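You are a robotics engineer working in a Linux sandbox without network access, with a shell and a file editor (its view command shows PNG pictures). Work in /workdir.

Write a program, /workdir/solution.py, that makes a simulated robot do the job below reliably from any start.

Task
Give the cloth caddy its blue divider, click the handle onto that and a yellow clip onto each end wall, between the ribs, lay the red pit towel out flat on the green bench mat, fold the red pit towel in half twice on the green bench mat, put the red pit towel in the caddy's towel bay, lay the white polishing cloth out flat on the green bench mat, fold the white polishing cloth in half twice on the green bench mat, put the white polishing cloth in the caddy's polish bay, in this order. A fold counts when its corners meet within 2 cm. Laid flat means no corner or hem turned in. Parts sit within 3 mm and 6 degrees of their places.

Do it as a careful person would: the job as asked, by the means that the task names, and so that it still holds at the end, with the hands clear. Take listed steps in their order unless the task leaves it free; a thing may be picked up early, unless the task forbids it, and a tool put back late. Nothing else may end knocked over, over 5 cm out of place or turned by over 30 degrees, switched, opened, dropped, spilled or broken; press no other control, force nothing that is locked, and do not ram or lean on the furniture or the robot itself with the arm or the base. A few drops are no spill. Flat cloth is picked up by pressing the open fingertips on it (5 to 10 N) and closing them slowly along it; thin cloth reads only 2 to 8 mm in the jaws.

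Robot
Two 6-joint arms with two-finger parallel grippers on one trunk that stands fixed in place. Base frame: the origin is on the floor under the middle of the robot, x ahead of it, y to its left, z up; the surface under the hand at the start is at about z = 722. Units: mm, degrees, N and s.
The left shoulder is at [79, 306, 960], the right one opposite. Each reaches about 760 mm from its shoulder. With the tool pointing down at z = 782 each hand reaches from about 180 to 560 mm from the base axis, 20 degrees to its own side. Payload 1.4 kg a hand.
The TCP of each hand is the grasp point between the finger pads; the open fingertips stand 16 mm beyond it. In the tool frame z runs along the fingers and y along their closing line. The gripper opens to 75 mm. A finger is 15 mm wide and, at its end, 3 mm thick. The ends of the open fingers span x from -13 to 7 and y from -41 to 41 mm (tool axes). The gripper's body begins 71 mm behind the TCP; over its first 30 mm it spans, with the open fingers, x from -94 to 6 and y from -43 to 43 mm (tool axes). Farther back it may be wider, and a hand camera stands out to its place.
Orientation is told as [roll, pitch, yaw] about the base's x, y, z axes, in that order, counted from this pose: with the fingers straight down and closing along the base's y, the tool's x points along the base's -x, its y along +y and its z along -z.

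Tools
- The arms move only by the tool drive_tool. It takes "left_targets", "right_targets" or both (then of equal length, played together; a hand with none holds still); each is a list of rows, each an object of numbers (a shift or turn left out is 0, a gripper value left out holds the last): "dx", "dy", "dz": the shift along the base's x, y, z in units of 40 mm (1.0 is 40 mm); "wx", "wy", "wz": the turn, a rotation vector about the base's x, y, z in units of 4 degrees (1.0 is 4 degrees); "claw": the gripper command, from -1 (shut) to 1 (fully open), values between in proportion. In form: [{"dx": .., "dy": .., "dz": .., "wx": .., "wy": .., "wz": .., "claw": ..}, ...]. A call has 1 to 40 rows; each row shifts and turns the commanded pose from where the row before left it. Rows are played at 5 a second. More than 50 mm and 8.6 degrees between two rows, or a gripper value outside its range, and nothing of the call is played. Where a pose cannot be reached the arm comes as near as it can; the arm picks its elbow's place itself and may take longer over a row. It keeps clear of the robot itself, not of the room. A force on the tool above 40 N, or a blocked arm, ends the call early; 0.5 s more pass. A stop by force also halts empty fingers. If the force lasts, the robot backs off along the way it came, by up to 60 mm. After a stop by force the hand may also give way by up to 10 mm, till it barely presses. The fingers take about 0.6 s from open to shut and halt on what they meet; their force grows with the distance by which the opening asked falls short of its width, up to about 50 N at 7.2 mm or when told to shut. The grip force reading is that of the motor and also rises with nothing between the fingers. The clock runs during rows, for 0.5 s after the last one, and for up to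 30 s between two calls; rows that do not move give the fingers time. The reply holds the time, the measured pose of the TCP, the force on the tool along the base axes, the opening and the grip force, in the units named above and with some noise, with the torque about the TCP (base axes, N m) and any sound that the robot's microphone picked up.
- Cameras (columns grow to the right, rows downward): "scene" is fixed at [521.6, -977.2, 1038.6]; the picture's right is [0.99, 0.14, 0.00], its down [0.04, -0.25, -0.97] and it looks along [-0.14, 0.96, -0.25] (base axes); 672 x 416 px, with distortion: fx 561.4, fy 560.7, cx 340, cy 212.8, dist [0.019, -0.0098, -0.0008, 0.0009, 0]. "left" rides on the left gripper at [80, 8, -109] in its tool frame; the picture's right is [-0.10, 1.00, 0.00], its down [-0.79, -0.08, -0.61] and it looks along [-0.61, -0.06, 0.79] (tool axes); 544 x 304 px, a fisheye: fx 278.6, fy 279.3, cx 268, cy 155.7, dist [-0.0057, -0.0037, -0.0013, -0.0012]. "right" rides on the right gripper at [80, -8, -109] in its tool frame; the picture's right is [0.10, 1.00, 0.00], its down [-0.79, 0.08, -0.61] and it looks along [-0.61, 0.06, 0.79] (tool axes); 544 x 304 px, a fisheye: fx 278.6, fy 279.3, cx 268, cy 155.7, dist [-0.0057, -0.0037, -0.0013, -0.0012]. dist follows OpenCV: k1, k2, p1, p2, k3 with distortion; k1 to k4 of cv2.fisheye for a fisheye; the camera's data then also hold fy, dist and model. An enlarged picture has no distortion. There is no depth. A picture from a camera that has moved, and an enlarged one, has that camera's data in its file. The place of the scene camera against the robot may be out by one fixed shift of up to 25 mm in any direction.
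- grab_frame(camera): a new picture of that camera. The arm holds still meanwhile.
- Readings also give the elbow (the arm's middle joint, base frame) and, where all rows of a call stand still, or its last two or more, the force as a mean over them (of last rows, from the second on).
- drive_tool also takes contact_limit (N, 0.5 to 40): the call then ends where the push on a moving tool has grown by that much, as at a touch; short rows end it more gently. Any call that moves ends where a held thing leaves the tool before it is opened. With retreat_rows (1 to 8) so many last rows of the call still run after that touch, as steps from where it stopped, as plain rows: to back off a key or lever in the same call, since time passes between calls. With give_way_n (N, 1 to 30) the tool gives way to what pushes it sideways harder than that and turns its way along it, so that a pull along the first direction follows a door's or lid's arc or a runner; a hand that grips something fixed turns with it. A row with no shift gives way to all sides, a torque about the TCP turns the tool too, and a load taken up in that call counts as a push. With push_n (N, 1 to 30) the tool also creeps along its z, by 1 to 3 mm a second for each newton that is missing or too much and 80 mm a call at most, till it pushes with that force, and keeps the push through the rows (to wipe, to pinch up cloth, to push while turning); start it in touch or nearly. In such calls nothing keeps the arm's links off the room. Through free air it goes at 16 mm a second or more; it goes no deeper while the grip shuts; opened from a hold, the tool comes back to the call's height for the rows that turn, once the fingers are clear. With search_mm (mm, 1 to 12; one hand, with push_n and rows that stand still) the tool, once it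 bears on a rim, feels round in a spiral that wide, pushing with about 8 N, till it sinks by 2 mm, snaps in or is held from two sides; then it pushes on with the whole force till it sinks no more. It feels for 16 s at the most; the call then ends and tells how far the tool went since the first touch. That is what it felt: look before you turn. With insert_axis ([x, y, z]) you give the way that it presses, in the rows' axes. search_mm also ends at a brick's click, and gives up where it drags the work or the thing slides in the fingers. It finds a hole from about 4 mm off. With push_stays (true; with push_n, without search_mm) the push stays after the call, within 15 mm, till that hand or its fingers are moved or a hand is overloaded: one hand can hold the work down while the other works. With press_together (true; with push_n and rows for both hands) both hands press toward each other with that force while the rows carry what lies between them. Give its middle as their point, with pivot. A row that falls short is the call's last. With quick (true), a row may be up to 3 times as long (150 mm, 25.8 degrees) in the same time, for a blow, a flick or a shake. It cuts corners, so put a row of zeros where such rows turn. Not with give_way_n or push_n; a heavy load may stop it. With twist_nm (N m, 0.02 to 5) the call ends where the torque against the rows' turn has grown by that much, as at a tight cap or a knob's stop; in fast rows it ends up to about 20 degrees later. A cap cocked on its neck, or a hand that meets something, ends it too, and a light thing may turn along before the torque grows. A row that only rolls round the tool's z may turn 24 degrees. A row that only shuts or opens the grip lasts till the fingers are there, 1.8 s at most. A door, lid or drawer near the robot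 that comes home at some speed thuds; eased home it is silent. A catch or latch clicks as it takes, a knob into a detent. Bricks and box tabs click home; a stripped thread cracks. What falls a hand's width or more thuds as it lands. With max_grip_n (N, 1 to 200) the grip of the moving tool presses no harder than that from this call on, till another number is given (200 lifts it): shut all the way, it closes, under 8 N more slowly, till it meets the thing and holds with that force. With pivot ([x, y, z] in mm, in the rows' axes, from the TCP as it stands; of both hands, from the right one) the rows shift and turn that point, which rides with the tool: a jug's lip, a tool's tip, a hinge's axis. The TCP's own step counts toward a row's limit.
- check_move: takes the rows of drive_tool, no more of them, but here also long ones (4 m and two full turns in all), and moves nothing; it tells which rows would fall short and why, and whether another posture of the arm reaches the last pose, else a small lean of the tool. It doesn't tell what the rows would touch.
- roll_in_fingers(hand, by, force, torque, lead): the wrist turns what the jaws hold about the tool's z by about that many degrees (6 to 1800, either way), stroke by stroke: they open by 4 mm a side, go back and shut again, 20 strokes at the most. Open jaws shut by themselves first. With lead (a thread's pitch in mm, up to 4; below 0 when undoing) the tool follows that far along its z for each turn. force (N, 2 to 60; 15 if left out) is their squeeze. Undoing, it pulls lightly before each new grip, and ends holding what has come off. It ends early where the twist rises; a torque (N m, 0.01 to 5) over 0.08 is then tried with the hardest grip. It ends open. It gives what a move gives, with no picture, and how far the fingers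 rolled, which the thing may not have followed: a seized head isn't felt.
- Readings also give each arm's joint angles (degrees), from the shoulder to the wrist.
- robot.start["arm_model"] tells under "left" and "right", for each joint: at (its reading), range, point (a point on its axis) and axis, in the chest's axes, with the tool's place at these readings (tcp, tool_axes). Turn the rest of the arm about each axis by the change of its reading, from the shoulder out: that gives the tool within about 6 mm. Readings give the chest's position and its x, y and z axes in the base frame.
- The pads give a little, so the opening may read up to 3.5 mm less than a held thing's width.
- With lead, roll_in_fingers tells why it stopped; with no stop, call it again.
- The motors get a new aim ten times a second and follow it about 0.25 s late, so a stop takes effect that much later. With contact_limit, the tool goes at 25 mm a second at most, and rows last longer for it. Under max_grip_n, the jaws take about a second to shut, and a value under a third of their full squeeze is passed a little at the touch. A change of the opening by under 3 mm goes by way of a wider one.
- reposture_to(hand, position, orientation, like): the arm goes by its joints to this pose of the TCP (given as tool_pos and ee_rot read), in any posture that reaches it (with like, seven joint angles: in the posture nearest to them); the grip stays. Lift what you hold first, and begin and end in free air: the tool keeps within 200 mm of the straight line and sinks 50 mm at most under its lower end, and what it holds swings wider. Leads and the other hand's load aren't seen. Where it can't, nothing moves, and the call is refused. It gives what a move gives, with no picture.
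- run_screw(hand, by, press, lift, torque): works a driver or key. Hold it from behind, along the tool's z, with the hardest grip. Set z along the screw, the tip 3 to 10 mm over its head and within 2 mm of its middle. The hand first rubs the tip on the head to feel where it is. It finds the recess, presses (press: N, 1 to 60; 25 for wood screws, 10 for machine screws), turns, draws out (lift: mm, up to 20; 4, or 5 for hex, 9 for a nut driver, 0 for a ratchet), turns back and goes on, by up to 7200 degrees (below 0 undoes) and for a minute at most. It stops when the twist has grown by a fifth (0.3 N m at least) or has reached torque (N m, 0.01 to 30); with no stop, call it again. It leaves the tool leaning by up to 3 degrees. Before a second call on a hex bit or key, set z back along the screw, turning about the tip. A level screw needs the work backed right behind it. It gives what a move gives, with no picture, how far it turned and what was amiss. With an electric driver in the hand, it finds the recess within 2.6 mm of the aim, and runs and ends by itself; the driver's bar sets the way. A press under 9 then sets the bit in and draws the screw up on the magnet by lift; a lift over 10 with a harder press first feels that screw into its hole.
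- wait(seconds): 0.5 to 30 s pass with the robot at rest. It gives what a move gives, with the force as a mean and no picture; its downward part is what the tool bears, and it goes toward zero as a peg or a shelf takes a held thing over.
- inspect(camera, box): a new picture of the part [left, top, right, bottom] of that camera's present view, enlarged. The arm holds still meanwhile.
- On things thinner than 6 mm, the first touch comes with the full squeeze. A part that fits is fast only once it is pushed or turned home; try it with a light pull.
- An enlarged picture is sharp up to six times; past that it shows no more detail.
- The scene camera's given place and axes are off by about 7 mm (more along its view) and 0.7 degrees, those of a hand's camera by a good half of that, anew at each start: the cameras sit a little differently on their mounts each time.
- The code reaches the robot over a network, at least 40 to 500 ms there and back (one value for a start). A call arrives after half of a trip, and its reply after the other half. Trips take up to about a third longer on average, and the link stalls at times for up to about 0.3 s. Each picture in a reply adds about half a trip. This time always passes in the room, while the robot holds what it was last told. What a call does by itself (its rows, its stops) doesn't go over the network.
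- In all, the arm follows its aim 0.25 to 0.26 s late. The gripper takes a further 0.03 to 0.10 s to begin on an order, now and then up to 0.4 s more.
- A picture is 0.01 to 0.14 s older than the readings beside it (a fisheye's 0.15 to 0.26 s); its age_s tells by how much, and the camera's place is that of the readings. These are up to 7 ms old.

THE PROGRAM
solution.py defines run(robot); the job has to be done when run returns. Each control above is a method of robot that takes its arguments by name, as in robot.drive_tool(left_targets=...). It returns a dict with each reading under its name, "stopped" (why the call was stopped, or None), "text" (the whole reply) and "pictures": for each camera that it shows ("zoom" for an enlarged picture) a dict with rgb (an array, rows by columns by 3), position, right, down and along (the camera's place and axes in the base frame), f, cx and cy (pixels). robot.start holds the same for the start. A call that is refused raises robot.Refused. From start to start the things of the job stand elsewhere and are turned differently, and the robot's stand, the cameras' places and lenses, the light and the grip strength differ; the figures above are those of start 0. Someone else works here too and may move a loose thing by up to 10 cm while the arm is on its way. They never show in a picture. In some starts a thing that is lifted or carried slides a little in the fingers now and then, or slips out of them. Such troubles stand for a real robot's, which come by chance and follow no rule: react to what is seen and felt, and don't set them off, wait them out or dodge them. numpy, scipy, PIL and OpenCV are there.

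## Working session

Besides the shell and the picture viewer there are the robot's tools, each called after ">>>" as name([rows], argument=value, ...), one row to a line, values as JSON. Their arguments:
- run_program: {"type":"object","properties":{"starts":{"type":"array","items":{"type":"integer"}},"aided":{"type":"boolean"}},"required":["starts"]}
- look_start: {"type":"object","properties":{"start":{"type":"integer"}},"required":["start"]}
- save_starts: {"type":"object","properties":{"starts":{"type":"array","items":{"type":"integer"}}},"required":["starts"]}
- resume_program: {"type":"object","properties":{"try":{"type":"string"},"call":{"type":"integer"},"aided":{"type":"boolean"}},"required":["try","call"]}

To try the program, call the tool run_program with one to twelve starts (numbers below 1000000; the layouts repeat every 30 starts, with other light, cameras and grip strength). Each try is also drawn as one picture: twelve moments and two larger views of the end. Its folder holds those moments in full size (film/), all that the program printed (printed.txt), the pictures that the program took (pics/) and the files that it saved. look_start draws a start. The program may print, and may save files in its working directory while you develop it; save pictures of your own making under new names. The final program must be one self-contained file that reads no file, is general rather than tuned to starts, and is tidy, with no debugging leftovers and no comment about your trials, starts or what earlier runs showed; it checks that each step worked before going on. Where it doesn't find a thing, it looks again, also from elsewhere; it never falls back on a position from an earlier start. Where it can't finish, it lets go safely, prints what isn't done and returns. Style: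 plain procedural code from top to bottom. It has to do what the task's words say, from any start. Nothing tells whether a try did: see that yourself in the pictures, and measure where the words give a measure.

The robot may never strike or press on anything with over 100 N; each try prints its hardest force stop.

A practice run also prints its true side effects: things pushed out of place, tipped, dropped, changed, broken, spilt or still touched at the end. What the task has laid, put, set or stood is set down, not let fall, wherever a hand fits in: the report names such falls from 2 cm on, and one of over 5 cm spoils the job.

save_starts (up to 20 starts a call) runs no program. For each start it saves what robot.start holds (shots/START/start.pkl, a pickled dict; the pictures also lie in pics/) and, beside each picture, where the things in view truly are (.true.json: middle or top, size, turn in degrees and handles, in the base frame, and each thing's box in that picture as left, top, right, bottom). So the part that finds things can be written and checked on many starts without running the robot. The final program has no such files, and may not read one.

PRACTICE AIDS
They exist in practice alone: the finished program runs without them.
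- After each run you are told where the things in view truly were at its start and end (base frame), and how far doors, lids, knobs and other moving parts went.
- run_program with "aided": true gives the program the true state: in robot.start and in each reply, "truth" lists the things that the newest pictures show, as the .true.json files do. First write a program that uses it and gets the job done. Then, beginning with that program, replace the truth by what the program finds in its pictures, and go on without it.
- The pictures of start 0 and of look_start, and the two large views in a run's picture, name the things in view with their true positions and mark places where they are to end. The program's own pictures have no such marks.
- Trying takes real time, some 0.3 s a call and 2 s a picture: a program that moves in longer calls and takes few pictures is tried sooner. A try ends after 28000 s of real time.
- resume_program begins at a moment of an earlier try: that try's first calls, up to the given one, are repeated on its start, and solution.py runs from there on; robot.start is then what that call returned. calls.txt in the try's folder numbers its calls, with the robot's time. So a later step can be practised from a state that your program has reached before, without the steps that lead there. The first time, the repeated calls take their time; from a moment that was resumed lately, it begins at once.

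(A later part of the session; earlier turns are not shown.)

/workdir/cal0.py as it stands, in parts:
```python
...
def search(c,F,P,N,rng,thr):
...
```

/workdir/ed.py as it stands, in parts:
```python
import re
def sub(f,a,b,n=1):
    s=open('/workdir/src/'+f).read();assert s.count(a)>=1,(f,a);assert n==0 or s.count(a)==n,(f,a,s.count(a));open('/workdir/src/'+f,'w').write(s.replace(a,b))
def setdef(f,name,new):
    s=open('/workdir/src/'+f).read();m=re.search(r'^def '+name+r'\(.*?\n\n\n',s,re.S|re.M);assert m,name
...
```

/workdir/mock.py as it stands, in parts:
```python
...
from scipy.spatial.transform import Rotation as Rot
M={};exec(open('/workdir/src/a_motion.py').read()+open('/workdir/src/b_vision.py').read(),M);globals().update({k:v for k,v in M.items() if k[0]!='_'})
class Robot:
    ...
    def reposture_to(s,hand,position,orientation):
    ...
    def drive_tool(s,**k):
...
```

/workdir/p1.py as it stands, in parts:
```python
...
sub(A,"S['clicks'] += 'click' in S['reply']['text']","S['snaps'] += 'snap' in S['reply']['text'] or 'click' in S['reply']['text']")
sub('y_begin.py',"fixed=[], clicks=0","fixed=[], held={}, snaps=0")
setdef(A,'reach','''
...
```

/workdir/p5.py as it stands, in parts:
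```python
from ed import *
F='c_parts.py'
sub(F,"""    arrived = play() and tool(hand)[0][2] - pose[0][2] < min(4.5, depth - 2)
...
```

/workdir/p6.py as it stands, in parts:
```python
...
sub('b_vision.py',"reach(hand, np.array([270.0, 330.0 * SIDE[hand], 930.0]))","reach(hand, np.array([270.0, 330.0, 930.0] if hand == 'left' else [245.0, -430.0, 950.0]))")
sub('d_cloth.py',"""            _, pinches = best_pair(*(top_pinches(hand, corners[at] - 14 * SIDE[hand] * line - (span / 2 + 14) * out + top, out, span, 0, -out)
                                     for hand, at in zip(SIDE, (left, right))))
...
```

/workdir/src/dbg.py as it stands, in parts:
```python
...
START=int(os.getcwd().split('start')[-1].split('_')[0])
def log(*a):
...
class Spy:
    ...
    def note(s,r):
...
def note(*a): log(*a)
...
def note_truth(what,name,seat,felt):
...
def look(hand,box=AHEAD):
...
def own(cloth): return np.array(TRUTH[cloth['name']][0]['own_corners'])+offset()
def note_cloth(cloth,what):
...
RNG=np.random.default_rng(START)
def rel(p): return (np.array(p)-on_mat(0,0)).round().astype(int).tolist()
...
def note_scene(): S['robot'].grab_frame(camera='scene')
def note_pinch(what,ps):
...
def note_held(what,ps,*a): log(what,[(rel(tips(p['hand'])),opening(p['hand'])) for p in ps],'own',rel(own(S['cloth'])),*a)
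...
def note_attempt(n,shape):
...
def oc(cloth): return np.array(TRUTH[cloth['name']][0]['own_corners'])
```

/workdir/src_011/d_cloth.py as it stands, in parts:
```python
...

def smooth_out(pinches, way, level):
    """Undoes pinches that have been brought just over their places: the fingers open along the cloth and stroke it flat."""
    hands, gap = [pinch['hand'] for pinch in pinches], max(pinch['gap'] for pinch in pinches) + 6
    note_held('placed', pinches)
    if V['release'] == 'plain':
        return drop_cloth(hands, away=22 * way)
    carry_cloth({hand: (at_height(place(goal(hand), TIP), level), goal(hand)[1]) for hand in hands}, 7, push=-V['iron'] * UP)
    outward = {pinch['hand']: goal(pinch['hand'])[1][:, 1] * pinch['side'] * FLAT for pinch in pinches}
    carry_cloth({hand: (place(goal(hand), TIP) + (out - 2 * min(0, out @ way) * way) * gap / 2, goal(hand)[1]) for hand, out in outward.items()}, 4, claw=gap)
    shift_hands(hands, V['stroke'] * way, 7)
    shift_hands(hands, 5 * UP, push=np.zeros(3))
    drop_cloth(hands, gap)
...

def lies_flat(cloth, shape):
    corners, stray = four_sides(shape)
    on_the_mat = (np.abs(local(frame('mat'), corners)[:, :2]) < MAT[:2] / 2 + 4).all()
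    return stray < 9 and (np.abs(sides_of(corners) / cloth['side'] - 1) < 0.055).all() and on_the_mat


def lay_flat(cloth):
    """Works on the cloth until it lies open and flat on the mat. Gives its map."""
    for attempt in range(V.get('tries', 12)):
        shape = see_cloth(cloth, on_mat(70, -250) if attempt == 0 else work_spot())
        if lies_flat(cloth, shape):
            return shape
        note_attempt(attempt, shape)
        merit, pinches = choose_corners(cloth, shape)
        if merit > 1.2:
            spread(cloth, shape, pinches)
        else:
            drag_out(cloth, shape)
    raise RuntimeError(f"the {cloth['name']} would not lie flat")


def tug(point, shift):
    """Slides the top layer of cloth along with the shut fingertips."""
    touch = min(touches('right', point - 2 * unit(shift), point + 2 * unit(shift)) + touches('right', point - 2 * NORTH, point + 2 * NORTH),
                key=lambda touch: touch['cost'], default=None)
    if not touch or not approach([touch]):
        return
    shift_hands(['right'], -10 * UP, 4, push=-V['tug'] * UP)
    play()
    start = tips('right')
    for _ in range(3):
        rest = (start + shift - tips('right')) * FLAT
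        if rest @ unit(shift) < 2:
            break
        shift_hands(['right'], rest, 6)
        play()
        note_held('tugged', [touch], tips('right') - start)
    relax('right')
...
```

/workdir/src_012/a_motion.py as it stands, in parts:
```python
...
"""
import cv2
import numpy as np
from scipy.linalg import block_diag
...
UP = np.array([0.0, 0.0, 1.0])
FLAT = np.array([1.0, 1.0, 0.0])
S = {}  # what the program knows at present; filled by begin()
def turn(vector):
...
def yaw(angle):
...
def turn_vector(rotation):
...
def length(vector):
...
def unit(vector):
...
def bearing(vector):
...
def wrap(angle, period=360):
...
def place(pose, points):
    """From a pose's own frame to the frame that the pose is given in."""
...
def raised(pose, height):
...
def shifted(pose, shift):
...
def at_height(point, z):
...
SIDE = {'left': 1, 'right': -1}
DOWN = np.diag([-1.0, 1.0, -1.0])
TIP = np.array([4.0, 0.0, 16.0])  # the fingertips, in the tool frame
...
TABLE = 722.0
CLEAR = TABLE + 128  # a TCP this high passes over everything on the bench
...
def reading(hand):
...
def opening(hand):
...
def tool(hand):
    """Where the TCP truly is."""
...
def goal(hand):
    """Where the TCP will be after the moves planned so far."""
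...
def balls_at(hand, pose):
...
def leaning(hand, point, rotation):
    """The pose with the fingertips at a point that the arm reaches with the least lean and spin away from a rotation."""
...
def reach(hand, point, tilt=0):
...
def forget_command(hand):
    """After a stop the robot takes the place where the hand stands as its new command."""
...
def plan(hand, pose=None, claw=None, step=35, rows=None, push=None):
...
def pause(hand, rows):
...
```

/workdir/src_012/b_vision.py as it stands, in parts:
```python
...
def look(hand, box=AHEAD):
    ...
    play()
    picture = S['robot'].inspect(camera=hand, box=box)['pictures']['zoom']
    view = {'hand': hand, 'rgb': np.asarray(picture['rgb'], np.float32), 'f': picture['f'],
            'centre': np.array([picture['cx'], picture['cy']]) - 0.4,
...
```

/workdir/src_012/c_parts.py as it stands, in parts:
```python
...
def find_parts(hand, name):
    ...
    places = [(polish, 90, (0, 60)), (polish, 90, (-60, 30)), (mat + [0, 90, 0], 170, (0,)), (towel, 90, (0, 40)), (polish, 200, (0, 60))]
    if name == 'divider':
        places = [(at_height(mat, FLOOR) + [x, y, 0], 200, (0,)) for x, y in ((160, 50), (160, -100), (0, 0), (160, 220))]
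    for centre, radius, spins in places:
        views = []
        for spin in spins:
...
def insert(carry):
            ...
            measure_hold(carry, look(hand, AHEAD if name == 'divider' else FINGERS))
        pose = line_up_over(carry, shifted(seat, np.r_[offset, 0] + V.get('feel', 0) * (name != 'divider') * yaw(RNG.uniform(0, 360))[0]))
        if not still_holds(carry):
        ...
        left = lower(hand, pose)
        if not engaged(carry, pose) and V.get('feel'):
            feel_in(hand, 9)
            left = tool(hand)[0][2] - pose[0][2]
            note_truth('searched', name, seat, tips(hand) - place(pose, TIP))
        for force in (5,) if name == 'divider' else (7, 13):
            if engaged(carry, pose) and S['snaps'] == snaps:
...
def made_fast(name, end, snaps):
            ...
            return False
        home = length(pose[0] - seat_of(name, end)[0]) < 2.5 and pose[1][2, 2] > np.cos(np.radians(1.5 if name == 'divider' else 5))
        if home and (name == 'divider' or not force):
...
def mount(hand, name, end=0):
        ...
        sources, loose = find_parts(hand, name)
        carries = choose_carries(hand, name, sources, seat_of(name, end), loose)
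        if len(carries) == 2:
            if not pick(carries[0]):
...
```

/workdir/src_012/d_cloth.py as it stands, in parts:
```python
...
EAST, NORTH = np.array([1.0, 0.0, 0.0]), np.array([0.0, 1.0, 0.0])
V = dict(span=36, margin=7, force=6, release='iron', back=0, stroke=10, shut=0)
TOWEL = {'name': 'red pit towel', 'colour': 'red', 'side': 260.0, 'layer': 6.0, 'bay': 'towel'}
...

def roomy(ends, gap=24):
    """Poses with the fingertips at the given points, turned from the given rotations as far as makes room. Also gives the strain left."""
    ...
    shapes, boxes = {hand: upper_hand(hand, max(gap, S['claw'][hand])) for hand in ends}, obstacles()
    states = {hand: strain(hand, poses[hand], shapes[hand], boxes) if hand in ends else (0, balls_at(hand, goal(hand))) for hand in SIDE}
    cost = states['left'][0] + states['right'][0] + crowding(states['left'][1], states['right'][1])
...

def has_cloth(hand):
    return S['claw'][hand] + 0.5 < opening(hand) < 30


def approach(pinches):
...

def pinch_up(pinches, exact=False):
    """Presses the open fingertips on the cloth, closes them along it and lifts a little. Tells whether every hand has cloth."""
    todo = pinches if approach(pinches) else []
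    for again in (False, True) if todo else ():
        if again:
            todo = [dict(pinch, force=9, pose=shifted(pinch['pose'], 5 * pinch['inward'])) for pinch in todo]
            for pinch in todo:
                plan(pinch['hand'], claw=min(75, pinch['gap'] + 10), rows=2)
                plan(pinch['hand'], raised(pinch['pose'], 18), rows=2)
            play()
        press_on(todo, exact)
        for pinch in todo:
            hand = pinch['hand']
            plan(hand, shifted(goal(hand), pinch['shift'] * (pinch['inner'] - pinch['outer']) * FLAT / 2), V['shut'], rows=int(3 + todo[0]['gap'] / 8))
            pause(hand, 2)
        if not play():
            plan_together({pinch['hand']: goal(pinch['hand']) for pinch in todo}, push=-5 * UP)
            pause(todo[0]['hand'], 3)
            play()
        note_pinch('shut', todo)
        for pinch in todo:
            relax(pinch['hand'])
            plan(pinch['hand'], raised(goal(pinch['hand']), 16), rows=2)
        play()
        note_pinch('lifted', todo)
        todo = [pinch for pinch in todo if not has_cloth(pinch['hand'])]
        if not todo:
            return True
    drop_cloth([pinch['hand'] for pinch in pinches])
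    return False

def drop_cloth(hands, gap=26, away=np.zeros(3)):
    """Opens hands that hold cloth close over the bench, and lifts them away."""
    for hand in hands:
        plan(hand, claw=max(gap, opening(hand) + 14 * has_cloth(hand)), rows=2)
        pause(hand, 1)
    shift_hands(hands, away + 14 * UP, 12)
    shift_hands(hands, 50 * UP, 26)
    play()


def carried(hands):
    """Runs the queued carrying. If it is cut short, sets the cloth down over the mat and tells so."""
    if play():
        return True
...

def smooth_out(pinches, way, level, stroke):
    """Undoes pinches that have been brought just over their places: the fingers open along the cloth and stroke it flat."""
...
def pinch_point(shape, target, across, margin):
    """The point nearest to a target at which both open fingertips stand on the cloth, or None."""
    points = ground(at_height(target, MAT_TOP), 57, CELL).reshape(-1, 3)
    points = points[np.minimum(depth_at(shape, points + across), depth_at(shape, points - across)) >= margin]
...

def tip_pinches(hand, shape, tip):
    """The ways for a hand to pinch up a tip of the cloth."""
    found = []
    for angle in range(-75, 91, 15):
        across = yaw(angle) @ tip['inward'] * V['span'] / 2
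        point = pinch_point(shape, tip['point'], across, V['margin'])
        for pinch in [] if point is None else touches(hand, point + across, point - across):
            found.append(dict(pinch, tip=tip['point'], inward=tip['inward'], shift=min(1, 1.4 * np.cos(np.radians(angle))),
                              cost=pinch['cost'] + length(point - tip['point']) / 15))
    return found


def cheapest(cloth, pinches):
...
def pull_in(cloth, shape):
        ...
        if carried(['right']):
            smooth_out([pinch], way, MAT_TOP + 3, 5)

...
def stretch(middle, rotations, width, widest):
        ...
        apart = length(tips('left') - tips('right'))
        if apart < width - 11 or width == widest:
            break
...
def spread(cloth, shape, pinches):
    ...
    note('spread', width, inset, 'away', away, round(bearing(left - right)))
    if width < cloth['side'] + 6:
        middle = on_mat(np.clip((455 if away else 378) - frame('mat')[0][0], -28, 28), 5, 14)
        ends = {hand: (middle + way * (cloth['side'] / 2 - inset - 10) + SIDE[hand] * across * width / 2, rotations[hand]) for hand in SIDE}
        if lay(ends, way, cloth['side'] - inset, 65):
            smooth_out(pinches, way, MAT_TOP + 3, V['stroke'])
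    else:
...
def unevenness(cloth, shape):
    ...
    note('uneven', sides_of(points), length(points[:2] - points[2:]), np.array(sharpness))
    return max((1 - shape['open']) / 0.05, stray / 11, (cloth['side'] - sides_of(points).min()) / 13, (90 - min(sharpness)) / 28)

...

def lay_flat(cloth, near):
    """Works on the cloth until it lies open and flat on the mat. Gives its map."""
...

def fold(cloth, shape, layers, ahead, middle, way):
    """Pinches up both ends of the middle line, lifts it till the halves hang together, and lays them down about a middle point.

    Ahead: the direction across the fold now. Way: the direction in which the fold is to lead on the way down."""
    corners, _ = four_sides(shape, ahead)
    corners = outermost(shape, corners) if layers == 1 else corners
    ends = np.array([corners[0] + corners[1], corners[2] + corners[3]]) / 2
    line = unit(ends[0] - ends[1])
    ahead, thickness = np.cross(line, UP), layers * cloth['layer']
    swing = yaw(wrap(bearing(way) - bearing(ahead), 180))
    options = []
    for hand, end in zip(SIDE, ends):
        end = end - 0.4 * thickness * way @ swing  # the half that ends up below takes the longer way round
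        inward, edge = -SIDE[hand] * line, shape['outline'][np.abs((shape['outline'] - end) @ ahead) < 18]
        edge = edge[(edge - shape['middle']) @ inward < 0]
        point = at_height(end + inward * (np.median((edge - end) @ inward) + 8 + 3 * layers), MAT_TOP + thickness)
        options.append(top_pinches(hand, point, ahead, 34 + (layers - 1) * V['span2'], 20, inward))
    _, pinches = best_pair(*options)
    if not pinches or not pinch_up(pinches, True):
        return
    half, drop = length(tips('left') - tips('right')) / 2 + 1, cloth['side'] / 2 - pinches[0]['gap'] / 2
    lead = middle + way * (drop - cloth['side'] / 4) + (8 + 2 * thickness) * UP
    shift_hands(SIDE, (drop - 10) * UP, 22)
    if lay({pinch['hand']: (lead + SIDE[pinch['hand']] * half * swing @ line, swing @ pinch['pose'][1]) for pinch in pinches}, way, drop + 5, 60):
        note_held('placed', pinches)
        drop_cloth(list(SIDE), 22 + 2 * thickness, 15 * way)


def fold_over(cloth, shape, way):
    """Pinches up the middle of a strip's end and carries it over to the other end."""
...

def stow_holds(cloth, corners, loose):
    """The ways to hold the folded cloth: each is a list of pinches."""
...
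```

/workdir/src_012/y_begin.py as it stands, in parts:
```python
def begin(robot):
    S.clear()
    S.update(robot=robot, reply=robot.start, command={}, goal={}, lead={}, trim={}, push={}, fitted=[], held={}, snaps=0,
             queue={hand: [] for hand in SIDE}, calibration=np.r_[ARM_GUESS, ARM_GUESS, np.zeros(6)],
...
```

```bash
cd /workdir && cat > p15.py <<'E'
from ed import *
setdef('a_motion.py','play','''
def send(queues):
    """Turns commanded poses into rows and runs them. Gives how many of the poses were reached."""
    rows, origins = {hand: [] for hand in queues}, []
    for index in range(max(len(queue) for queue in queues.values())):
        steps = {}
        for hand, queue in queues.items():
            pose, claw = queue[min(index, len(queue) - 1)]
            steps[hand] = pose[0] - S['command'][hand][0], turn_vector(pose[1] @ S['command'][hand][1].T), claw
            S['command'][hand] = pose
        parts = 1 + int(max(max(length(shift) / 49.5, length(swing) / 8.5) for shift, swing, _ in steps.values()))
        origins += [index] * parts
        for hand, (shift, swing, claw) in steps.items():
            values = np.r_[shift / 40 / parts, swing / 4 / parts, np.clip(claw / 37.5 - 1, -1, 1)]
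            rows[hand] += [dict(zip(('dx', 'dy', 'dz', 'wx', 'wy', 'wz', 'claw'), values.tolist()))] * parts
    for first in range(0, len(origins), 40):
        reply = S['reply'] = S['robot'].drive_tool(**{hand + '_targets': rows[hand][first:first + 40] for hand in queues})
        S['snaps'] += 'snap' in reply['text'] or 'click' in reply['text']
        if reply['stopped'] or 'out of reach' in reply['text']:
            for hand in SIDE if reply['stopped'] else queues:
                forget_command(hand)
            S['adrift'] = set() if reply['stopped'] else S['adrift'] | set(queues)
            row = re.search(r'row (\\d+)', reply['stopped'] or '')
            return origins[min(first + (int(row[1]) - 1 if row else 0), len(origins) - 1)]
    return origins[-1] + 1


def play():
    """Runs the queued moves. Tells whether they ran to their end.

    Cloth that settles in the jaws is often reported as lost, so that stop only counts while a part is held."""
    queues = {hand: queue for hand, queue in S['queue'].items() if queue}
    planned = {key: dict(S[key]) for key in ('goal', 'lead', 'trim', 'push')}
    S['queue'] = {hand: [] for hand in SIDE}
    for _ in range(5) if queues else ():
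        S.update({key: dict(value) for key, value in planned.items()})
        done = send(queues)
        if done == max(len(queue) for queue in queues.values()):
            return True
        if S['held'] or 'left the tool' not in (S['reply']['stopped'] or ''):
            break
        queues = {hand: queue[min(done, len(queue) - 1):] for hand, queue in queues.items()}
    return not queues


def renew_commands():
    """After a move that fell short the robot's command is unknown: gives it anew for hands that stand in free air."""
    for hand in [hand for hand in S['adrift'] if reading(hand)[0][2] > CLEAR - 20]:
        position, rotation = S['command'][hand]
        try:
            S['reply'] = S['robot'].reposture_to(hand=hand, position=position.tolist(), like=list(S['reply'][hand + '_joint angles']),
                                                 orientation=Rotation.from_matrix(rotation @ DOWN).as_euler('xyz', degrees=True).tolist())
            S['adrift'].discard(hand)
        except S['robot'].Refused:
            continue
''')
sub('a_motion.py','import cv2\n','import re\n\nimport cv2\n')
sub('y_begin.py','snaps=0,','snaps=0, adrift=set(),')
sub('b_vision.py',"    play()\n    picture =","    play()\n    renew_commands()\n    picture =")
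setdef('c_parts.py','feel_in','')
sub('c_parts.py'," + V.get('feel', 0) * (name != 'divider') * yaw(RNG.uniform(0, 360))[0]","")
sub('c_parts.py',"""        if not engaged(carry, pose) and V.get('feel'):
            feel_in(hand, 9)
            left = tool(hand)[0][2] - pose[0][2]
            note_truth('searched', name, seat, tips(hand) - place(pose, TIP))
""","")
sub('c_parts.py',"1.5 if name == 'divider' else 5","3 if name == 'divider' else 5")
sub('c_parts.py',"""        carries = choose_carries(hand, name, sources, seat_of(name, end), loose)
""","""        if name == 'divider':
            S.setdefault('holder', ((at_height(sources[0][0], TABLE + HOLDER[2] / 2), sources[0][1]), HOLDER))
        carries = choose_carries(hand, name, sources, seat_of(name, end), loose)
""")
sub('c_parts.py',"BAY = {","HOLDER = np.array([134.0, 44.0, 16.0])  # the block that the loose divider stands in\nBAY = {")
D='d_cloth.py'
sub(D,"V = dict(span=36, margin=7, force=6, release='iron', back=0, stroke=10, shut=0)","V = dict(span=42, beyond=0, force=6, press=2, share=1, inset=22, bias=0.4)")
setdef(D,'has_cloth','''
def has_cloth(hand):
    return 1.3 < opening(hand) < 30 and S['reply'][hand + '_grasp_force'] > 4
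''')
setdef(D,'pinch_up','''
def pinch_up(pinches, exact=False):
    """Presses the open fingertips on the cloth, closes them along it and lifts a little. Tells whether every hand has cloth."""
    todo = pinches if approach(pinches) else []
    for again in (False, True) if todo else ():
        if again:
            todo = [dict(pinch, force=9, pose=shifted(pinch['pose'], 5 * pinch['inward'])) for pinch in todo]
            for pinch in todo:
                plan(pinch['hand'], claw=min(75, pinch['gap'] + 14), rows=2)
                plan(pinch['hand'], raised(pinch['pose'], 22), rows=2)
            play()
        press_on(todo, exact)
        for pinch in todo:
            hand = pinch['hand']
            plan(hand, shifted(goal(hand), pinch['shift'] * (pinch['inner'] - pinch['outer']) * FLAT / 2), 0, rows=int(3 + todo[0]['gap'] / 8))
            pause(hand, 2)
        play()
        note_pinch('shut', todo)
        for pinch in todo:
            relax(pinch['hand'])
            plan(pinch['hand'], raised(goal(pinch['hand']), 16), rows=2)
        play()
        note_pinch('lifted', todo)
        todo = [pinch for pinch in pinches if not has_cloth(pinch['hand'])]
        if not todo:
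            return True
    drop_cloth([pinch['hand'] for pinch in pinches])
    return False
''')
setdef(D,'drop_cloth','''
def drop_cloth(hands, gap=26, away=np.zeros(3)):
    """Opens hands that hold cloth close over the bench, brushes the pinched-up ridge over along a way, and lifts them."""
    for hand in hands:
        plan(hand, claw=max(gap, opening(hand) + 14 * has_cloth(hand)), rows=2)
        pause(hand, 1)
    shift_hands(hands, 0.7 * away, 10)
    shift_hands(hands, 0.3 * away + 14 * UP, 12)
    shift_hands(hands, 50 * UP, 26)
    if not play():
        shift_hands(hands, 50 * UP, 20)
        play()
''')
setdef(D,'carried','''
def put_back(hands):
    """Lowers whatever cloth hangs from the hands onto the mat and lets go."""
    middle = np.mean([tips(hand) for hand in hands], 0)
    holding = np.mean([tips(hand) for hand in hands if has_cloth(hand)] or [middle], 0)
    shift_hands(hands, at_height(work_spot() + [-40, 0, 0], max(middle[2], MAT_TOP + 200)) - (middle + holding) / 2, 25)
    play()
    shift_hands(hands, (MAT_TOP + 45 - min(tips(hand)[2] for hand in hands)) * UP, 25)
    play()
    drop_cloth(hands, 40)


def carried(hands):
    """Runs the queued carrying. If it is cut short, sets the cloth down on the mat and tells so."""
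    if play():
        return True
    put_back(hands)
    return False
''')
setdef(D,'smooth_out','''
def smooth_out(pinches, way, level):
    """Undoes pinches that have been brought just over their places: the fingers open along the cloth."""
    hands, gap = [pinch['hand'] for pinch in pinches], min(75, max(pinch['gap'] for pinch in pinches) + 6) if V['share'] > 0 else 36
    note_held('placed', pinches)
    carry_cloth({hand: (at_height(place(goal(hand), TIP), level + 4 * (not V['press'])), goal(hand)[1]) for hand in hands}, 7, push=-V['press'] * UP)
    outward = {pinch['hand']: goal(pinch['hand'])[1][:, 1] * pinch['side'] * FLAT for pinch in pinches}
    carry_cloth({hand: (place(goal(hand), TIP) + (out - 2 * min(0, out @ way) * way) * V['share'] * gap / 2, goal(hand)[1]) for hand, out in outward.items()}, 5, claw=gap)
    shift_hands(hands, 5 * UP, push=np.zeros(3))
    drop_cloth(hands, gap)
''')
setdef(D,'tip_pinches','''
def tip_pinches(hand, shape, tip):
    """The ways for a hand to pinch up a tip of the cloth. The jaws close along a hem: a pinch along the diagonal kinks a corner."""
    found = []
    for angle in range(-75, 91, 15):
        across = yaw(angle) @ tip['inward'] * V['span'] / 2
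        point = pinch_point(shape, tip['point'], across, 7)
        for pinch in [] if point is None else touches(hand, point + across, point - across - V['beyond'] * unit(across)):
            found.append(dict(pinch, tip=tip['point'], inward=tip['inward'], shift=min(1, 1.4 * np.cos(np.radians(angle))),
                              cost=pinch['cost'] + (length(point - tip['point']) - V['span'] / 2 + 18) / 15 + max(0, 30 - abs(angle)) / 8))
    return found
''')
sub(D,"ground(at_height(target, MAT_TOP), 57, CELL)","ground(at_height(target, MAT_TOP), 39 + length(across), CELL)")
sub(D,"smooth_out([pinch], way, MAT_TOP + 3, 5)","smooth_out([pinch], way, MAT_TOP + 3)")
sub(D,"smooth_out(pinches, way, MAT_TOP + 3, V['stroke'])","smooth_out(pinches, way, MAT_TOP + 3)")
sub(D,"if apart < width - 11 or width == widest:","if apart < width - 11 or width == widest or not all(has_cloth(hand) for hand in SIDE):")
sub(D,"""    if width < cloth['side'] + 6:
        middle = on_mat""","""    if not all(has_cloth(hand) for hand in SIDE):
        put_back(list(SIDE))
    elif width < cloth['side'] + 6:
        middle = on_mat""")
setdef(D,'slide','''
def wipes(hand, start, end):
    """The ways to press the shut fingertips on a point and draw them to another, each with its cost."""
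    found, shape, boxes = [], upper_hand(hand, 0), obstacles()
    for angle in outward(hand, start) + np.array([0, 45, 70, 90, 110, 135]):
        for touch in touches(hand, start - 2 * yaw(angle)[:, 0], start + 2 * yaw(angle)[:, 0]):
            cost, _ = strain(hand, shifted(touch['pose'], end - start), shape, boxes)
            found += [dict(touch, end=end, cost=touch['cost'] + min(cost, 300) / 30)]
    return found


def draw_along(starts, ends):
    """Presses on the cloth at two points and draws it along the mat; where the hands don't fit side by side, one does it in the middle."""
    _, pair = min((best_pair(wipes('left', starts[left], ends[left]), wipes('right', starts[1 - left], ends[1 - left]))
                   for left in (0, 1) if (starts[left] - starts[1 - left]) @ [-0.4, 1, 0] >= 0), key=lambda option: option[0])
    pair = pair or sorted(wipes('right', starts.mean(0), ends.mean(0)), key=lambda touch: touch['cost'])[:1]
    hands = [touch['hand'] for touch in pair]
    note_wipe(pair)
    if pair and approach(pair):
        shift_hands(hands, -10 * UP, 5, push=-3.5 * UP)
        carry_cloth({touch['hand']: (touch['end'], goal(touch['hand'])[1]) for touch in pair}, 10)
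        shift_hands(hands, 8 * UP, push=np.zeros(3))
        shift_hands(hands, 40 * UP, 25)
        play()


def shortfalls(cloth, shape):
    """The open cloth's corners, and for each side its outward direction and by how much it may be turned in."""
    outline = shape['outline']
    corners = outermost(shape, four_sides(shape)[0])
    angle = wrap(cv2.minAreaRect(np.float32(outline[:, :2]))[2], 90)
    normals = np.array([yaw(angle + quarter)[:, 0] for quarter in (90, 180, 270, 0)])
    reaches, marks = outline @ normals.T, length(outline - corners[:, None]).argmin(1)
    hems = [np.roll(reaches[:, side], -marks[side])[:(marks[(side + 1) % 4] - marks[side]) % len(outline) + 1] for side in range(4)]
    narrowness = np.maximum(0, cloth['side'] - 2 - reaches.max(0) - np.roll(reaches.max(0), 2))
    return corners, normals, reaches.max(0) - [hem.min() for hem in hems] + narrowness


def room_beyond(shape, way):
    """How far the cloth can be drawn along a way before its hem leaves the mat or the hands' reach."""
    room = MAT[:2] @ np.abs(way[:2]) / 2 / np.abs(way[:2]).sum() + 4 - ((shape['outline'] - on_mat(0, 0)) @ way).max()
    return min(room, shape['outline'][:, 0].min() - 250) if way[0] < -0.7 else room


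def pull_out(cloth, shape, side, least):
    """Draws the cloth by the corners of one side, at least so far and on toward the middle of the mat. That pulls ridges out."""
    corners, normals, _ = shortfalls(cloth, shape)
    corners, way = corners[[side, (side + 1) % 4]], frame('mat')[1] @ yaw(90 + 90 * side)[:, 0]
    starts = [pinch_point(shape, corner, np.zeros(3), 13) for corner in corners]
    if all(start is not None for start in starts):
        along, middle = np.cross(UP, way), corners.mean(0)
        off = work_spot() + way * cloth['side'] / 2 - middle
        shift = way * max(least, off @ way)
        shift += along * np.clip(off @ along, -length(shift) / 3, length(shift) / 3)
        swing = yaw(np.clip(wrap(bearing(along) - bearing(corners[1] - corners[0])), -length(shift) / 4, length(shift) / 4))
        stretching = min(1.1, (cloth['side'] + 2) / length(corners[1] - corners[0]))
        draw_along(np.array(starts), at_height(middle, MAT_TOP) + shift + stretching * ((starts - middle) * FLAT) @ swing.T)


def push_in(shape, side, gap, distance):
    """Draws the cloth inward from behind a hem. That unrolls the hem if it is tucked under, and leaves a ridge to be pulled out."""
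    corners = outermost(shape, four_sides(shape)[0])
    ends, others = corners[[side, (side + 1) % 4]], corners[[side - 1, side - 2]]
    inward = unit((others - ends).sum(0))
    starts = (ends + (gap + 42) * unit(others - ends) + 20 * unit(ends[::-1] - ends)) * FLAT + MAT_TOP * UP
    draw_along(starts, starts + distance * inward)


def tidy(cloth, shape, suspicion):
    """Works on the side of the open cloth that seems most turned in, and suspects that side less afterwards."""
    _, normals, gaps = shortfalls(cloth, shape)
    side = np.argmax(gaps + suspicion)
    distance, suspicion[side] = np.clip(1.6 * gaps[side] + 15, 30, 75), -8
    room = room_beyond(shape, -normals[side])
    note('tidy', gaps, side, distance, room)
    if room > 0.8 * distance:
        pull_out(cloth, shape, (side + 2) % 4, min(room, distance + 10))
    else:
        push_in(shape, side, gaps[side], distance)
    shape = see_cloth(cloth, work_spot())
    if not lies_flat(cloth, shape):
        _, normals, gaps = shortfalls(cloth, shape)
        note('tidy back', gaps)
        pull_out(cloth, shape, side, min(gaps[side] + 20, room_beyond(shape, normals[side])))
        shape = see_cloth(cloth, work_spot())
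    return shape
''')
sub(D,"sides_of(points).min()) / 13","sides_of(points).min()) / 12")
setdef(D,'lay_flat','''
def lies_flat(cloth, shape):
    return shape['open'] > 0.9 and on_the_mat(shape) and unevenness(cloth, shape) < 1


def nearly_flat(cloth, shape):
    """Whether the cloth lies open and about square on the mat, so that drawing it along may do the rest."""
    if shape['open'] < 0.8 or length((shape['middle'] - on_mat(0, 0)) * FLAT) > 80:
        return False
    corners, normals, gaps = shortfalls(cloth, shape)
    return gaps.max() < 52 and abs(bearing(normals[3])) < 18 and four_sides(shape)[1] < 24


def lay_flat(cloth, shape):
    """Works on the cloth until it lies open and flat on the mat. Gives its map."""
    suspicion, tidied, stalled, before = np.zeros(4), 0, 0, 0
    for attempt in range(V['tries']):
        if lies_flat(cloth, shape):
            return shape
        note_attempt(attempt, shape)
        if tidied < 3 and nearly_flat(cloth, shape):
            shape, tidied = tidy(cloth, shape, suspicion), tidied + 1
            continue
        stalled = stalled + 1 if shape['open'] < min(before + 0.06, 0.62) else 0
        tidied, before, near = 0, shape['open'], work_spot()
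        pinches = stalled < 2 and choose_corners(cloth, shape)
        if pinches:
            suspicion = np.array([0, 0, 0, 8] if spread(cloth, shape, pinches)[0] > 0 else [0, 8, 0, 0])
        elif length(shape['middle'] - work_spot()) > 210:
            pull_in(cloth, shape)
            near, before = (2 * near + shape['middle']) / 3, 0
        else:
            drag_out(cloth, shape)
            before = 0
        shape = see_cloth(cloth, near)
    raise RuntimeError(f"the {cloth['name']} would not lie flat")
''')
setdef(D,'fold','''
def fold(cloth, shape, layers, ahead, middle, way):
    """Pinches up both ends of the middle line, lifts it till the halves hang together, and lays them down about a middle point.

    Ahead: the direction across the fold now. Way: the direction in which the fold is to lead on the way down."""
    corners, _ = four_sides(shape, ahead)
    corners = outermost(shape, corners) if layers == 1 else corners
    ends = np.array([corners[0] + corners[1], corners[2] + corners[3]]) / 2
    line = unit(ends[0] - ends[1])
    ahead, thickness = np.cross(line, UP), layers * cloth['layer']
    swing = yaw(wrap(bearing(way) - bearing(ahead), 180))
    options = []
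    for hand, end, inset in zip(SIDE, ends, (9, 11) if layers == 1 else (8, V['inset'])):
        end = end - V['bias'] * thickness * way @ swing  # the half that ends up below takes the longer way round
        inward, edge = -SIDE[hand] * line, shape['outline'][np.abs((shape['outline'] - end) @ ahead) < 35]
        edge = edge[(edge - shape['middle']) @ inward < 0]
        point = at_height(end + inward * (np.median((edge - end) @ inward) + inset), MAT_TOP + thickness)
        options.append(top_pinches(hand, point, ahead, V['span%d' % layers], 20, inward))
    cost, pinches = best_pair(*options)
    note('fold pair', cost)
    if not pinches or not pinch_up(pinches, True):
        return
    half, drop = length(tips('left') - tips('right')) / 2 + 1, cloth['side'] / 2 - pinches[0]['gap'] / 2 + 4
    lead = middle + way * (drop - cloth['side'] / 4) + (8 + 2 * thickness) * UP
    shift_hands(SIDE, (drop - 10) * UP, 22)
    if lay({pinch['hand']: (lead + SIDE[pinch['hand']] * half * swing @ line, swing @ pinch['pose'][1]) for pinch in pinches}, way, drop + 3, 60):
        note_held('placed', pinches)
        drop_cloth(list(SIDE), 22 + 2 * thickness, 32 * way)
''')
setdef(D,'fold_over','''
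def edge_pinches(hand, point, inward, thickness):
    """The ways to pinch up all layers at a point of the outline."""
    outer = at_height(point + V['from'] * inward, MAT_TOP + thickness * (V['from'] > 0))
    inner = at_height(point + V['bite'] * inward, MAT_TOP + thickness * (1 if V['from'] > 0 else 0.45))
    return [dict(touch, inward=inward, shift=1, force=V['force4']) for touch in touches(hand, inner, outer)]


def fold_over(cloth, shape, way):
    """Pinches up the middle of a strip's end and carries it over to the other end."""
    corners, _ = four_sides(shape, way)
    start, target = (corners[1] + corners[2]) / 2, (corners[0] + corners[3]) / 2
    way = unit(target - start)
    start, target = start + 12 * np.cross(way, UP), target + 12 * np.cross(way, UP)
    pinch = cheapest(cloth, edge_pinches('right', start, way, 2 * cloth['layer']))
    if not pinch_up([pinch]):
        return
    start, end = tips('right') - 14 * UP, target - V['bite'] * way + (22 + 2 * cloth['layer']) * UP
    for angle in np.radians([30, 60, 90, 120, 150, 180]):
        share = (1 - np.cos(angle)) / 2
        carry_cloth({'right': (start + share * (end - start) + 0.37 * length(end - start) * np.sin(angle) * UP,
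                               turn(np.cross(UP, way) * 50 * share) @ upright(pinch['pose'][1]))}, 20)
    if carried(['right']):
        note_held('placed', [pinch])
        drop_cloth(['right'], away=40 * way)
''')
s=open('src/'+D).read();s=s[:s.index('def stow_holds')]+'''def stow(cloth, shape, way, bay):
    """Pinches up the folded cloth by its loose edges and lays it into its bay. Way: from the last fold to the loose edges."""
    corners, _ = four_sides(shape, way)
    middle, options, thickness = corners.mean(0), [], 4 * cloth['layer']
    loose = V['loose']
    inward = unit(middle - corners[loose]) if V['stow'] == 'diag' else unit(corners[1] + corners[2] - corners[0] - corners[3])
    point = corners[loose] + 12 * inward * (V['from'] > 0) if V['stow'] == 'diag' else corners[loose] + V['at'] * unit(corners[3 - loose] - corners[loose])
    if V['stow'] == 'crease':
        point, inward = corners[1 + loose // 3] + V['at'] * unit(corners[3 - loose] - corners[loose]), -inward
    for hand in SIDE:
        found = edge_pinches(hand, point, inward, thickness)
        for side in (1, -1):
            for pinch in sorted((pinch for pinch in found if pinch['side'] == side), key=lambda pinch: pinch['cost'])[:4:3]:
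                for quarter in (0, 90, -90, 180):
                    swing = yaw(quarter + wrap(bearing(frame('caddy')[1][:, 0]) - bearing(corners[0] - corners[1]), 90))
                    end = bay + swing @ ((pinch['inner'] - middle) * FLAT) + (12 + 0.7 * thickness) * UP, swing @ pinch['pose'][1]
                    if length(turn_vector(leaning(hand, *end)[1] @ end[1].T)) < 50:
                        poses, cost = roomy({hand: end}, 50, False)
                        cost += length(turn_vector(end[1].T @ poses[hand][1]) * [1, 1, 2]) / 3
                        options.append((cost + abs(quarter) / 30 + 3 * pinch['cost'], pinch, end, -swing @ inward))
    if not options:
        raise RuntimeError(f"the folded {cloth['name']} lies out of reach")
    cost, pinch, (point, rotation), onward = min(options, key=lambda option: option[0])
    hand, drop = pinch['hand'], ((corners - pinch['inner']) @ inward).max()
    note('stow', cost, hand, onward, drop)
    if not pinch_up([pinch]):
        return
    top = TABLE + drop + 110
    shift_hands([hand], 0.8 * drop * UP + 0.3 * drop * inward, 20)
    shift_hands([hand], (top - place(goal(hand), TIP)[2]) * UP)
    course = [(drop - 25, drop + 40, 20), (drop + 6, drop + 12, 14), (drop - 30, drop - 16, 14), (0, 0, 14)]
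    if V['stow'] == 'crease':
        course = [(drop + 60, drop + 25, 20), (drop - 40, drop - 5, 14), (0, 0, 14)]
    carry_cloth({hand: (at_height(point - onward * course[0][0], top), rotation)}, 28)
    if not carried([hand]):
        return
    note_cloth(cloth, 'over bay')
    for back, height, step in course:
        carry_cloth({hand: (at_height(point - onward * (back - 22 * (V['share'] < 0) * (back == 0)), max(FLOOR + height, point[2])), rotation)}, step)
    play()
    smooth_out([pinch], onward, FLOOR + 2 + 0.5 * thickness)


'''
open('src/'+D,'w').write(s)
sub(D,"def roomy(ends, gap=24):","def roomy(ends, gap=24, now=True):")
sub(D,"else (0, balls_at(hand, goal(hand))) for hand in SIDE}","else (0, balls_at(hand, goal(hand) if now else parking(hand))) for hand in SIDE}")
setdef('b_vision.py','park','''
def parking(hand):
    return reach(hand, np.array([270.0, 330.0, 930.0] if hand == 'left' else [245.0, -430.0, 950.0]))


def park(hand):
    travel(hand, parking(hand))
''')
E
python3 p15.py; cat >> src/dbg.py <<'E'
def note_wipe(ps):
    S['pinched']+=[(p['inner'],p['end']) for p in ps];log('wipe',[(p['hand'][0],rel(p['inner'])[:2],rel(p['end'])[:2],round(p['cost'])) for p in ps])
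def gaps_now(cloth,n):
    c=oc(cloth);d=length((c[:,None]-c)*FLAT)
    return d.max() if n==2 else min(max(d[0,1],d[2,3]),max(d[1,2],d[3,0]))
E
cat > src/e10.py <<'E'
LIMIT=2150
class Late(Exception): pass
def late(t):
    if time.time()-T0>t or S['reply']['time_s']>t*.5: raise Late()
def draw(n,shape):
    late(1750)
    V['span'],V['beyond']=[(40,0),(60,0),(43,13)][RNG.integers(3)]
    V['press'],V['share']=[(2,1),(0,1),(2,-1)][RNG.integers(3)]
    log('--- op',n,S['reply']['time_s'],*[V[k] for k in('span','beyond','press','share')])
def stow_variant(real):
    V['stow']=RNG.choice(['diag','mid','mid','crease'] if not real else ['diag','mid','crease']);V['at']=RNG.choice([25,50]) if V['stow']=='mid' else 58
    V['from'],V['bite']=[(-6,56),(16,90)][RNG.integers(2)] if V['stow']!='crease' else (-6,46)
    if V['from']>0 and V['stow']=='mid': V['bite']=76
    V['press'],V['share']=[(0,.5),(1,-1)][RNG.integers(2)];V['force4']=8
    log('===== stow',S['reply']['time_s'],'real' if real else 'trial',*[V[k] for k in('stow','at','from','bite','press','share')])
def do(cloth):
    V.update(tries=10,draw=draw);S['cloth']=cloth;shape=see_cloth(cloth,on_mat(70,-250))
    for round_ in range(3):
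        try: shape=lay_flat(cloth,shape);log('FLAT')
        except RuntimeError as e:
            log(e);shape=see_cloth(cloth,work_spot())
            if shape['open']<.85: return
        over=RNG.random()<.25;V.update(span1=RNG.choice([56,72]),span2=RNG.choice([60,76]),inset=RNG.choice([20,28]),force4=7,bite=46);V['from']=-6
        late(1800);log('===== fold',S['reply']['time_s'],V['span1'],V['span2'],V['inset'],'over' if over else 'drape')
        way=frame('mat')[1]@yaw(180 if over else 155)[:,0];mid=on_mat(np.clip(395-frame('mat')[0][0],-38,5),8 if over else 12)
        for i in range(2):
            fold(cloth,shape,1,EAST,mid,way);shape=see_cloth(cloth,mid,2)
            if shape['open']<.93: break
        if gaps_now(cloth,1)>32 and 'mock' not in os.getcwd(): continue
        late(1900);log('===== fold2',S['reply']['time_s'])
        for i in range(2):
            if over: fold_over(cloth,shape,NORTH);w=NORTH;V['loose']=3;m2=mid+65*NORTH
            else: w=yaw(16)[:,0];m2=mid+[0,10,0];fold(cloth,shape,2,yaw(-90)@way,m2,-w);V['loose']=3
            shape=see_cloth(cloth,m2,4)
            if shape['open']<.47: break
        note_scene()
        if gaps_now(cloth,2)>50 and 'mock' not in os.getcwd(): continue
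        for i in range(2):
            if gaps_now(cloth,2)>35 and 'mock' not in os.getcwd(): break
            late(1950);stow_variant(False);m2=on_mat(-20,20);stow(cloth,shape,w,m2);shape=see_cloth(cloth,m2,4)
            w=yaw(45)@unit((own(cloth).mean(0)-shape['middle'])*FLAT) if 'mock' not in os.getcwd() else w
        late(2000);stow_variant(True);bay=place(frame('caddy'),[BAY[cloth['bay']],0,FLOOR]);stow(cloth,shape,w,bay)
        park('right');travel('left',sight_pose('left',bay,260),75);stagger();look('left');note_cloth(cloth,'stowed')
        return True
def main(robot):
    begin(robot);survey()
    S['holder']=((on_mat(190,75,30),np.eye(3)),np.array([30.,180,64]))
    S['fitted']=[((np.array([0,0,746.]),yaw(90)),PLATE),((np.array([0,0,777.]),yaw(90)),TAB),((np.array([0,0,788.]),yaw(90)),SIZE['handle'])]
    jobs=[POLISHER,TOWEL][::1 if START%2 else -1]
    try:
        if do(jobs[0]): late(1400);do(jobs[1])
    except Late: log('LATE')
E
./build.sh e10; tail -12 mock.py; ./mk.sh 61 62
```

```text
            if P['name'][0]=='b': [draw(place(P['pose'],b),(30,165,210)) for b in(box_corners([171,4,40],[0,0,-11]),box_corners([70,4,22],[0,0,20]))]
            else: draw(place(P['pose'],box_corners(P['size']-.6)),(45,44,43) if P['name'][0]=='c' else (235,205,45))
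        for sd in(-1,1): draw(place(t,finger_points(s.st[h+'_opening'],sd)[::1][[0,2,15,17,-1,-3,-16,-18]]*[1,1,1]-np.array([[0,0,0],[0,sd*1.4,0]]+[[0,0,0]]*2+[[0,sd*12,0],[0,0,0],[0,sd*12,0],[0,0,0]])),(65,65,63))
        im=cv2.GaussianBlur(cv2.resize(im,(544,544),interpolation=cv2.INTER_AREA),(0,0),.7);cv2.imwrite('pics/%03d_zoom.png'%s.n,im[...,::-1])
        p,R=compose(forward(h,s.q[h]),s.mount[h])
        return dict(stopped=None,text='',truth=s.st['truth'],pictures={'zoom':dict(rgb=im,position=p,right=R[:,0],down=R[:,1],along=R[:,2],f=f,cx=c[0],cy=c[1])})
for n in map(int,sys.argv[1:]):
    d=f'/tmp/mock_start{n}';os.system(f'rm -rf {d}; mkdir -p {d}/pics');os.chdir(d);G={'__name__':'solution'};t=time.time()
    exec(compile(open('/workdir/solution.py').read(),'/workdir/solution.py','exec'),G);r=Robot(n)
    try: G['run'](r)
    except Exception: traceback.print_exc()
    print(n,'calls',r.n,'sim s',round(r.st['time_s']),'lowest',round(r.low),'cpu',round(time.time()-t,1),list(r.lim.items())[:2],r.near,flush=True);os.system('grep -B3 Error log.txt|grep -v "\\^"|tail -3')
61 calls 86 sim s 178 lowest 724 cpu 8.0 [] {}
  File "/workdir/solution.py", line 1420, in see_cloth
    raise RuntimeError(f"the {cloth['name']} was not found")
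RuntimeError: the white polishing cloth was not found
62 calls 92 sim s 205 lowest 724 cpu 8.9 [] {}
  File "/workdir/solution.py", line 1420, in see_cloth
    raise RuntimeError(f"the {cloth['name']} was not found")
RuntimeError: the red pit towel was not found
```

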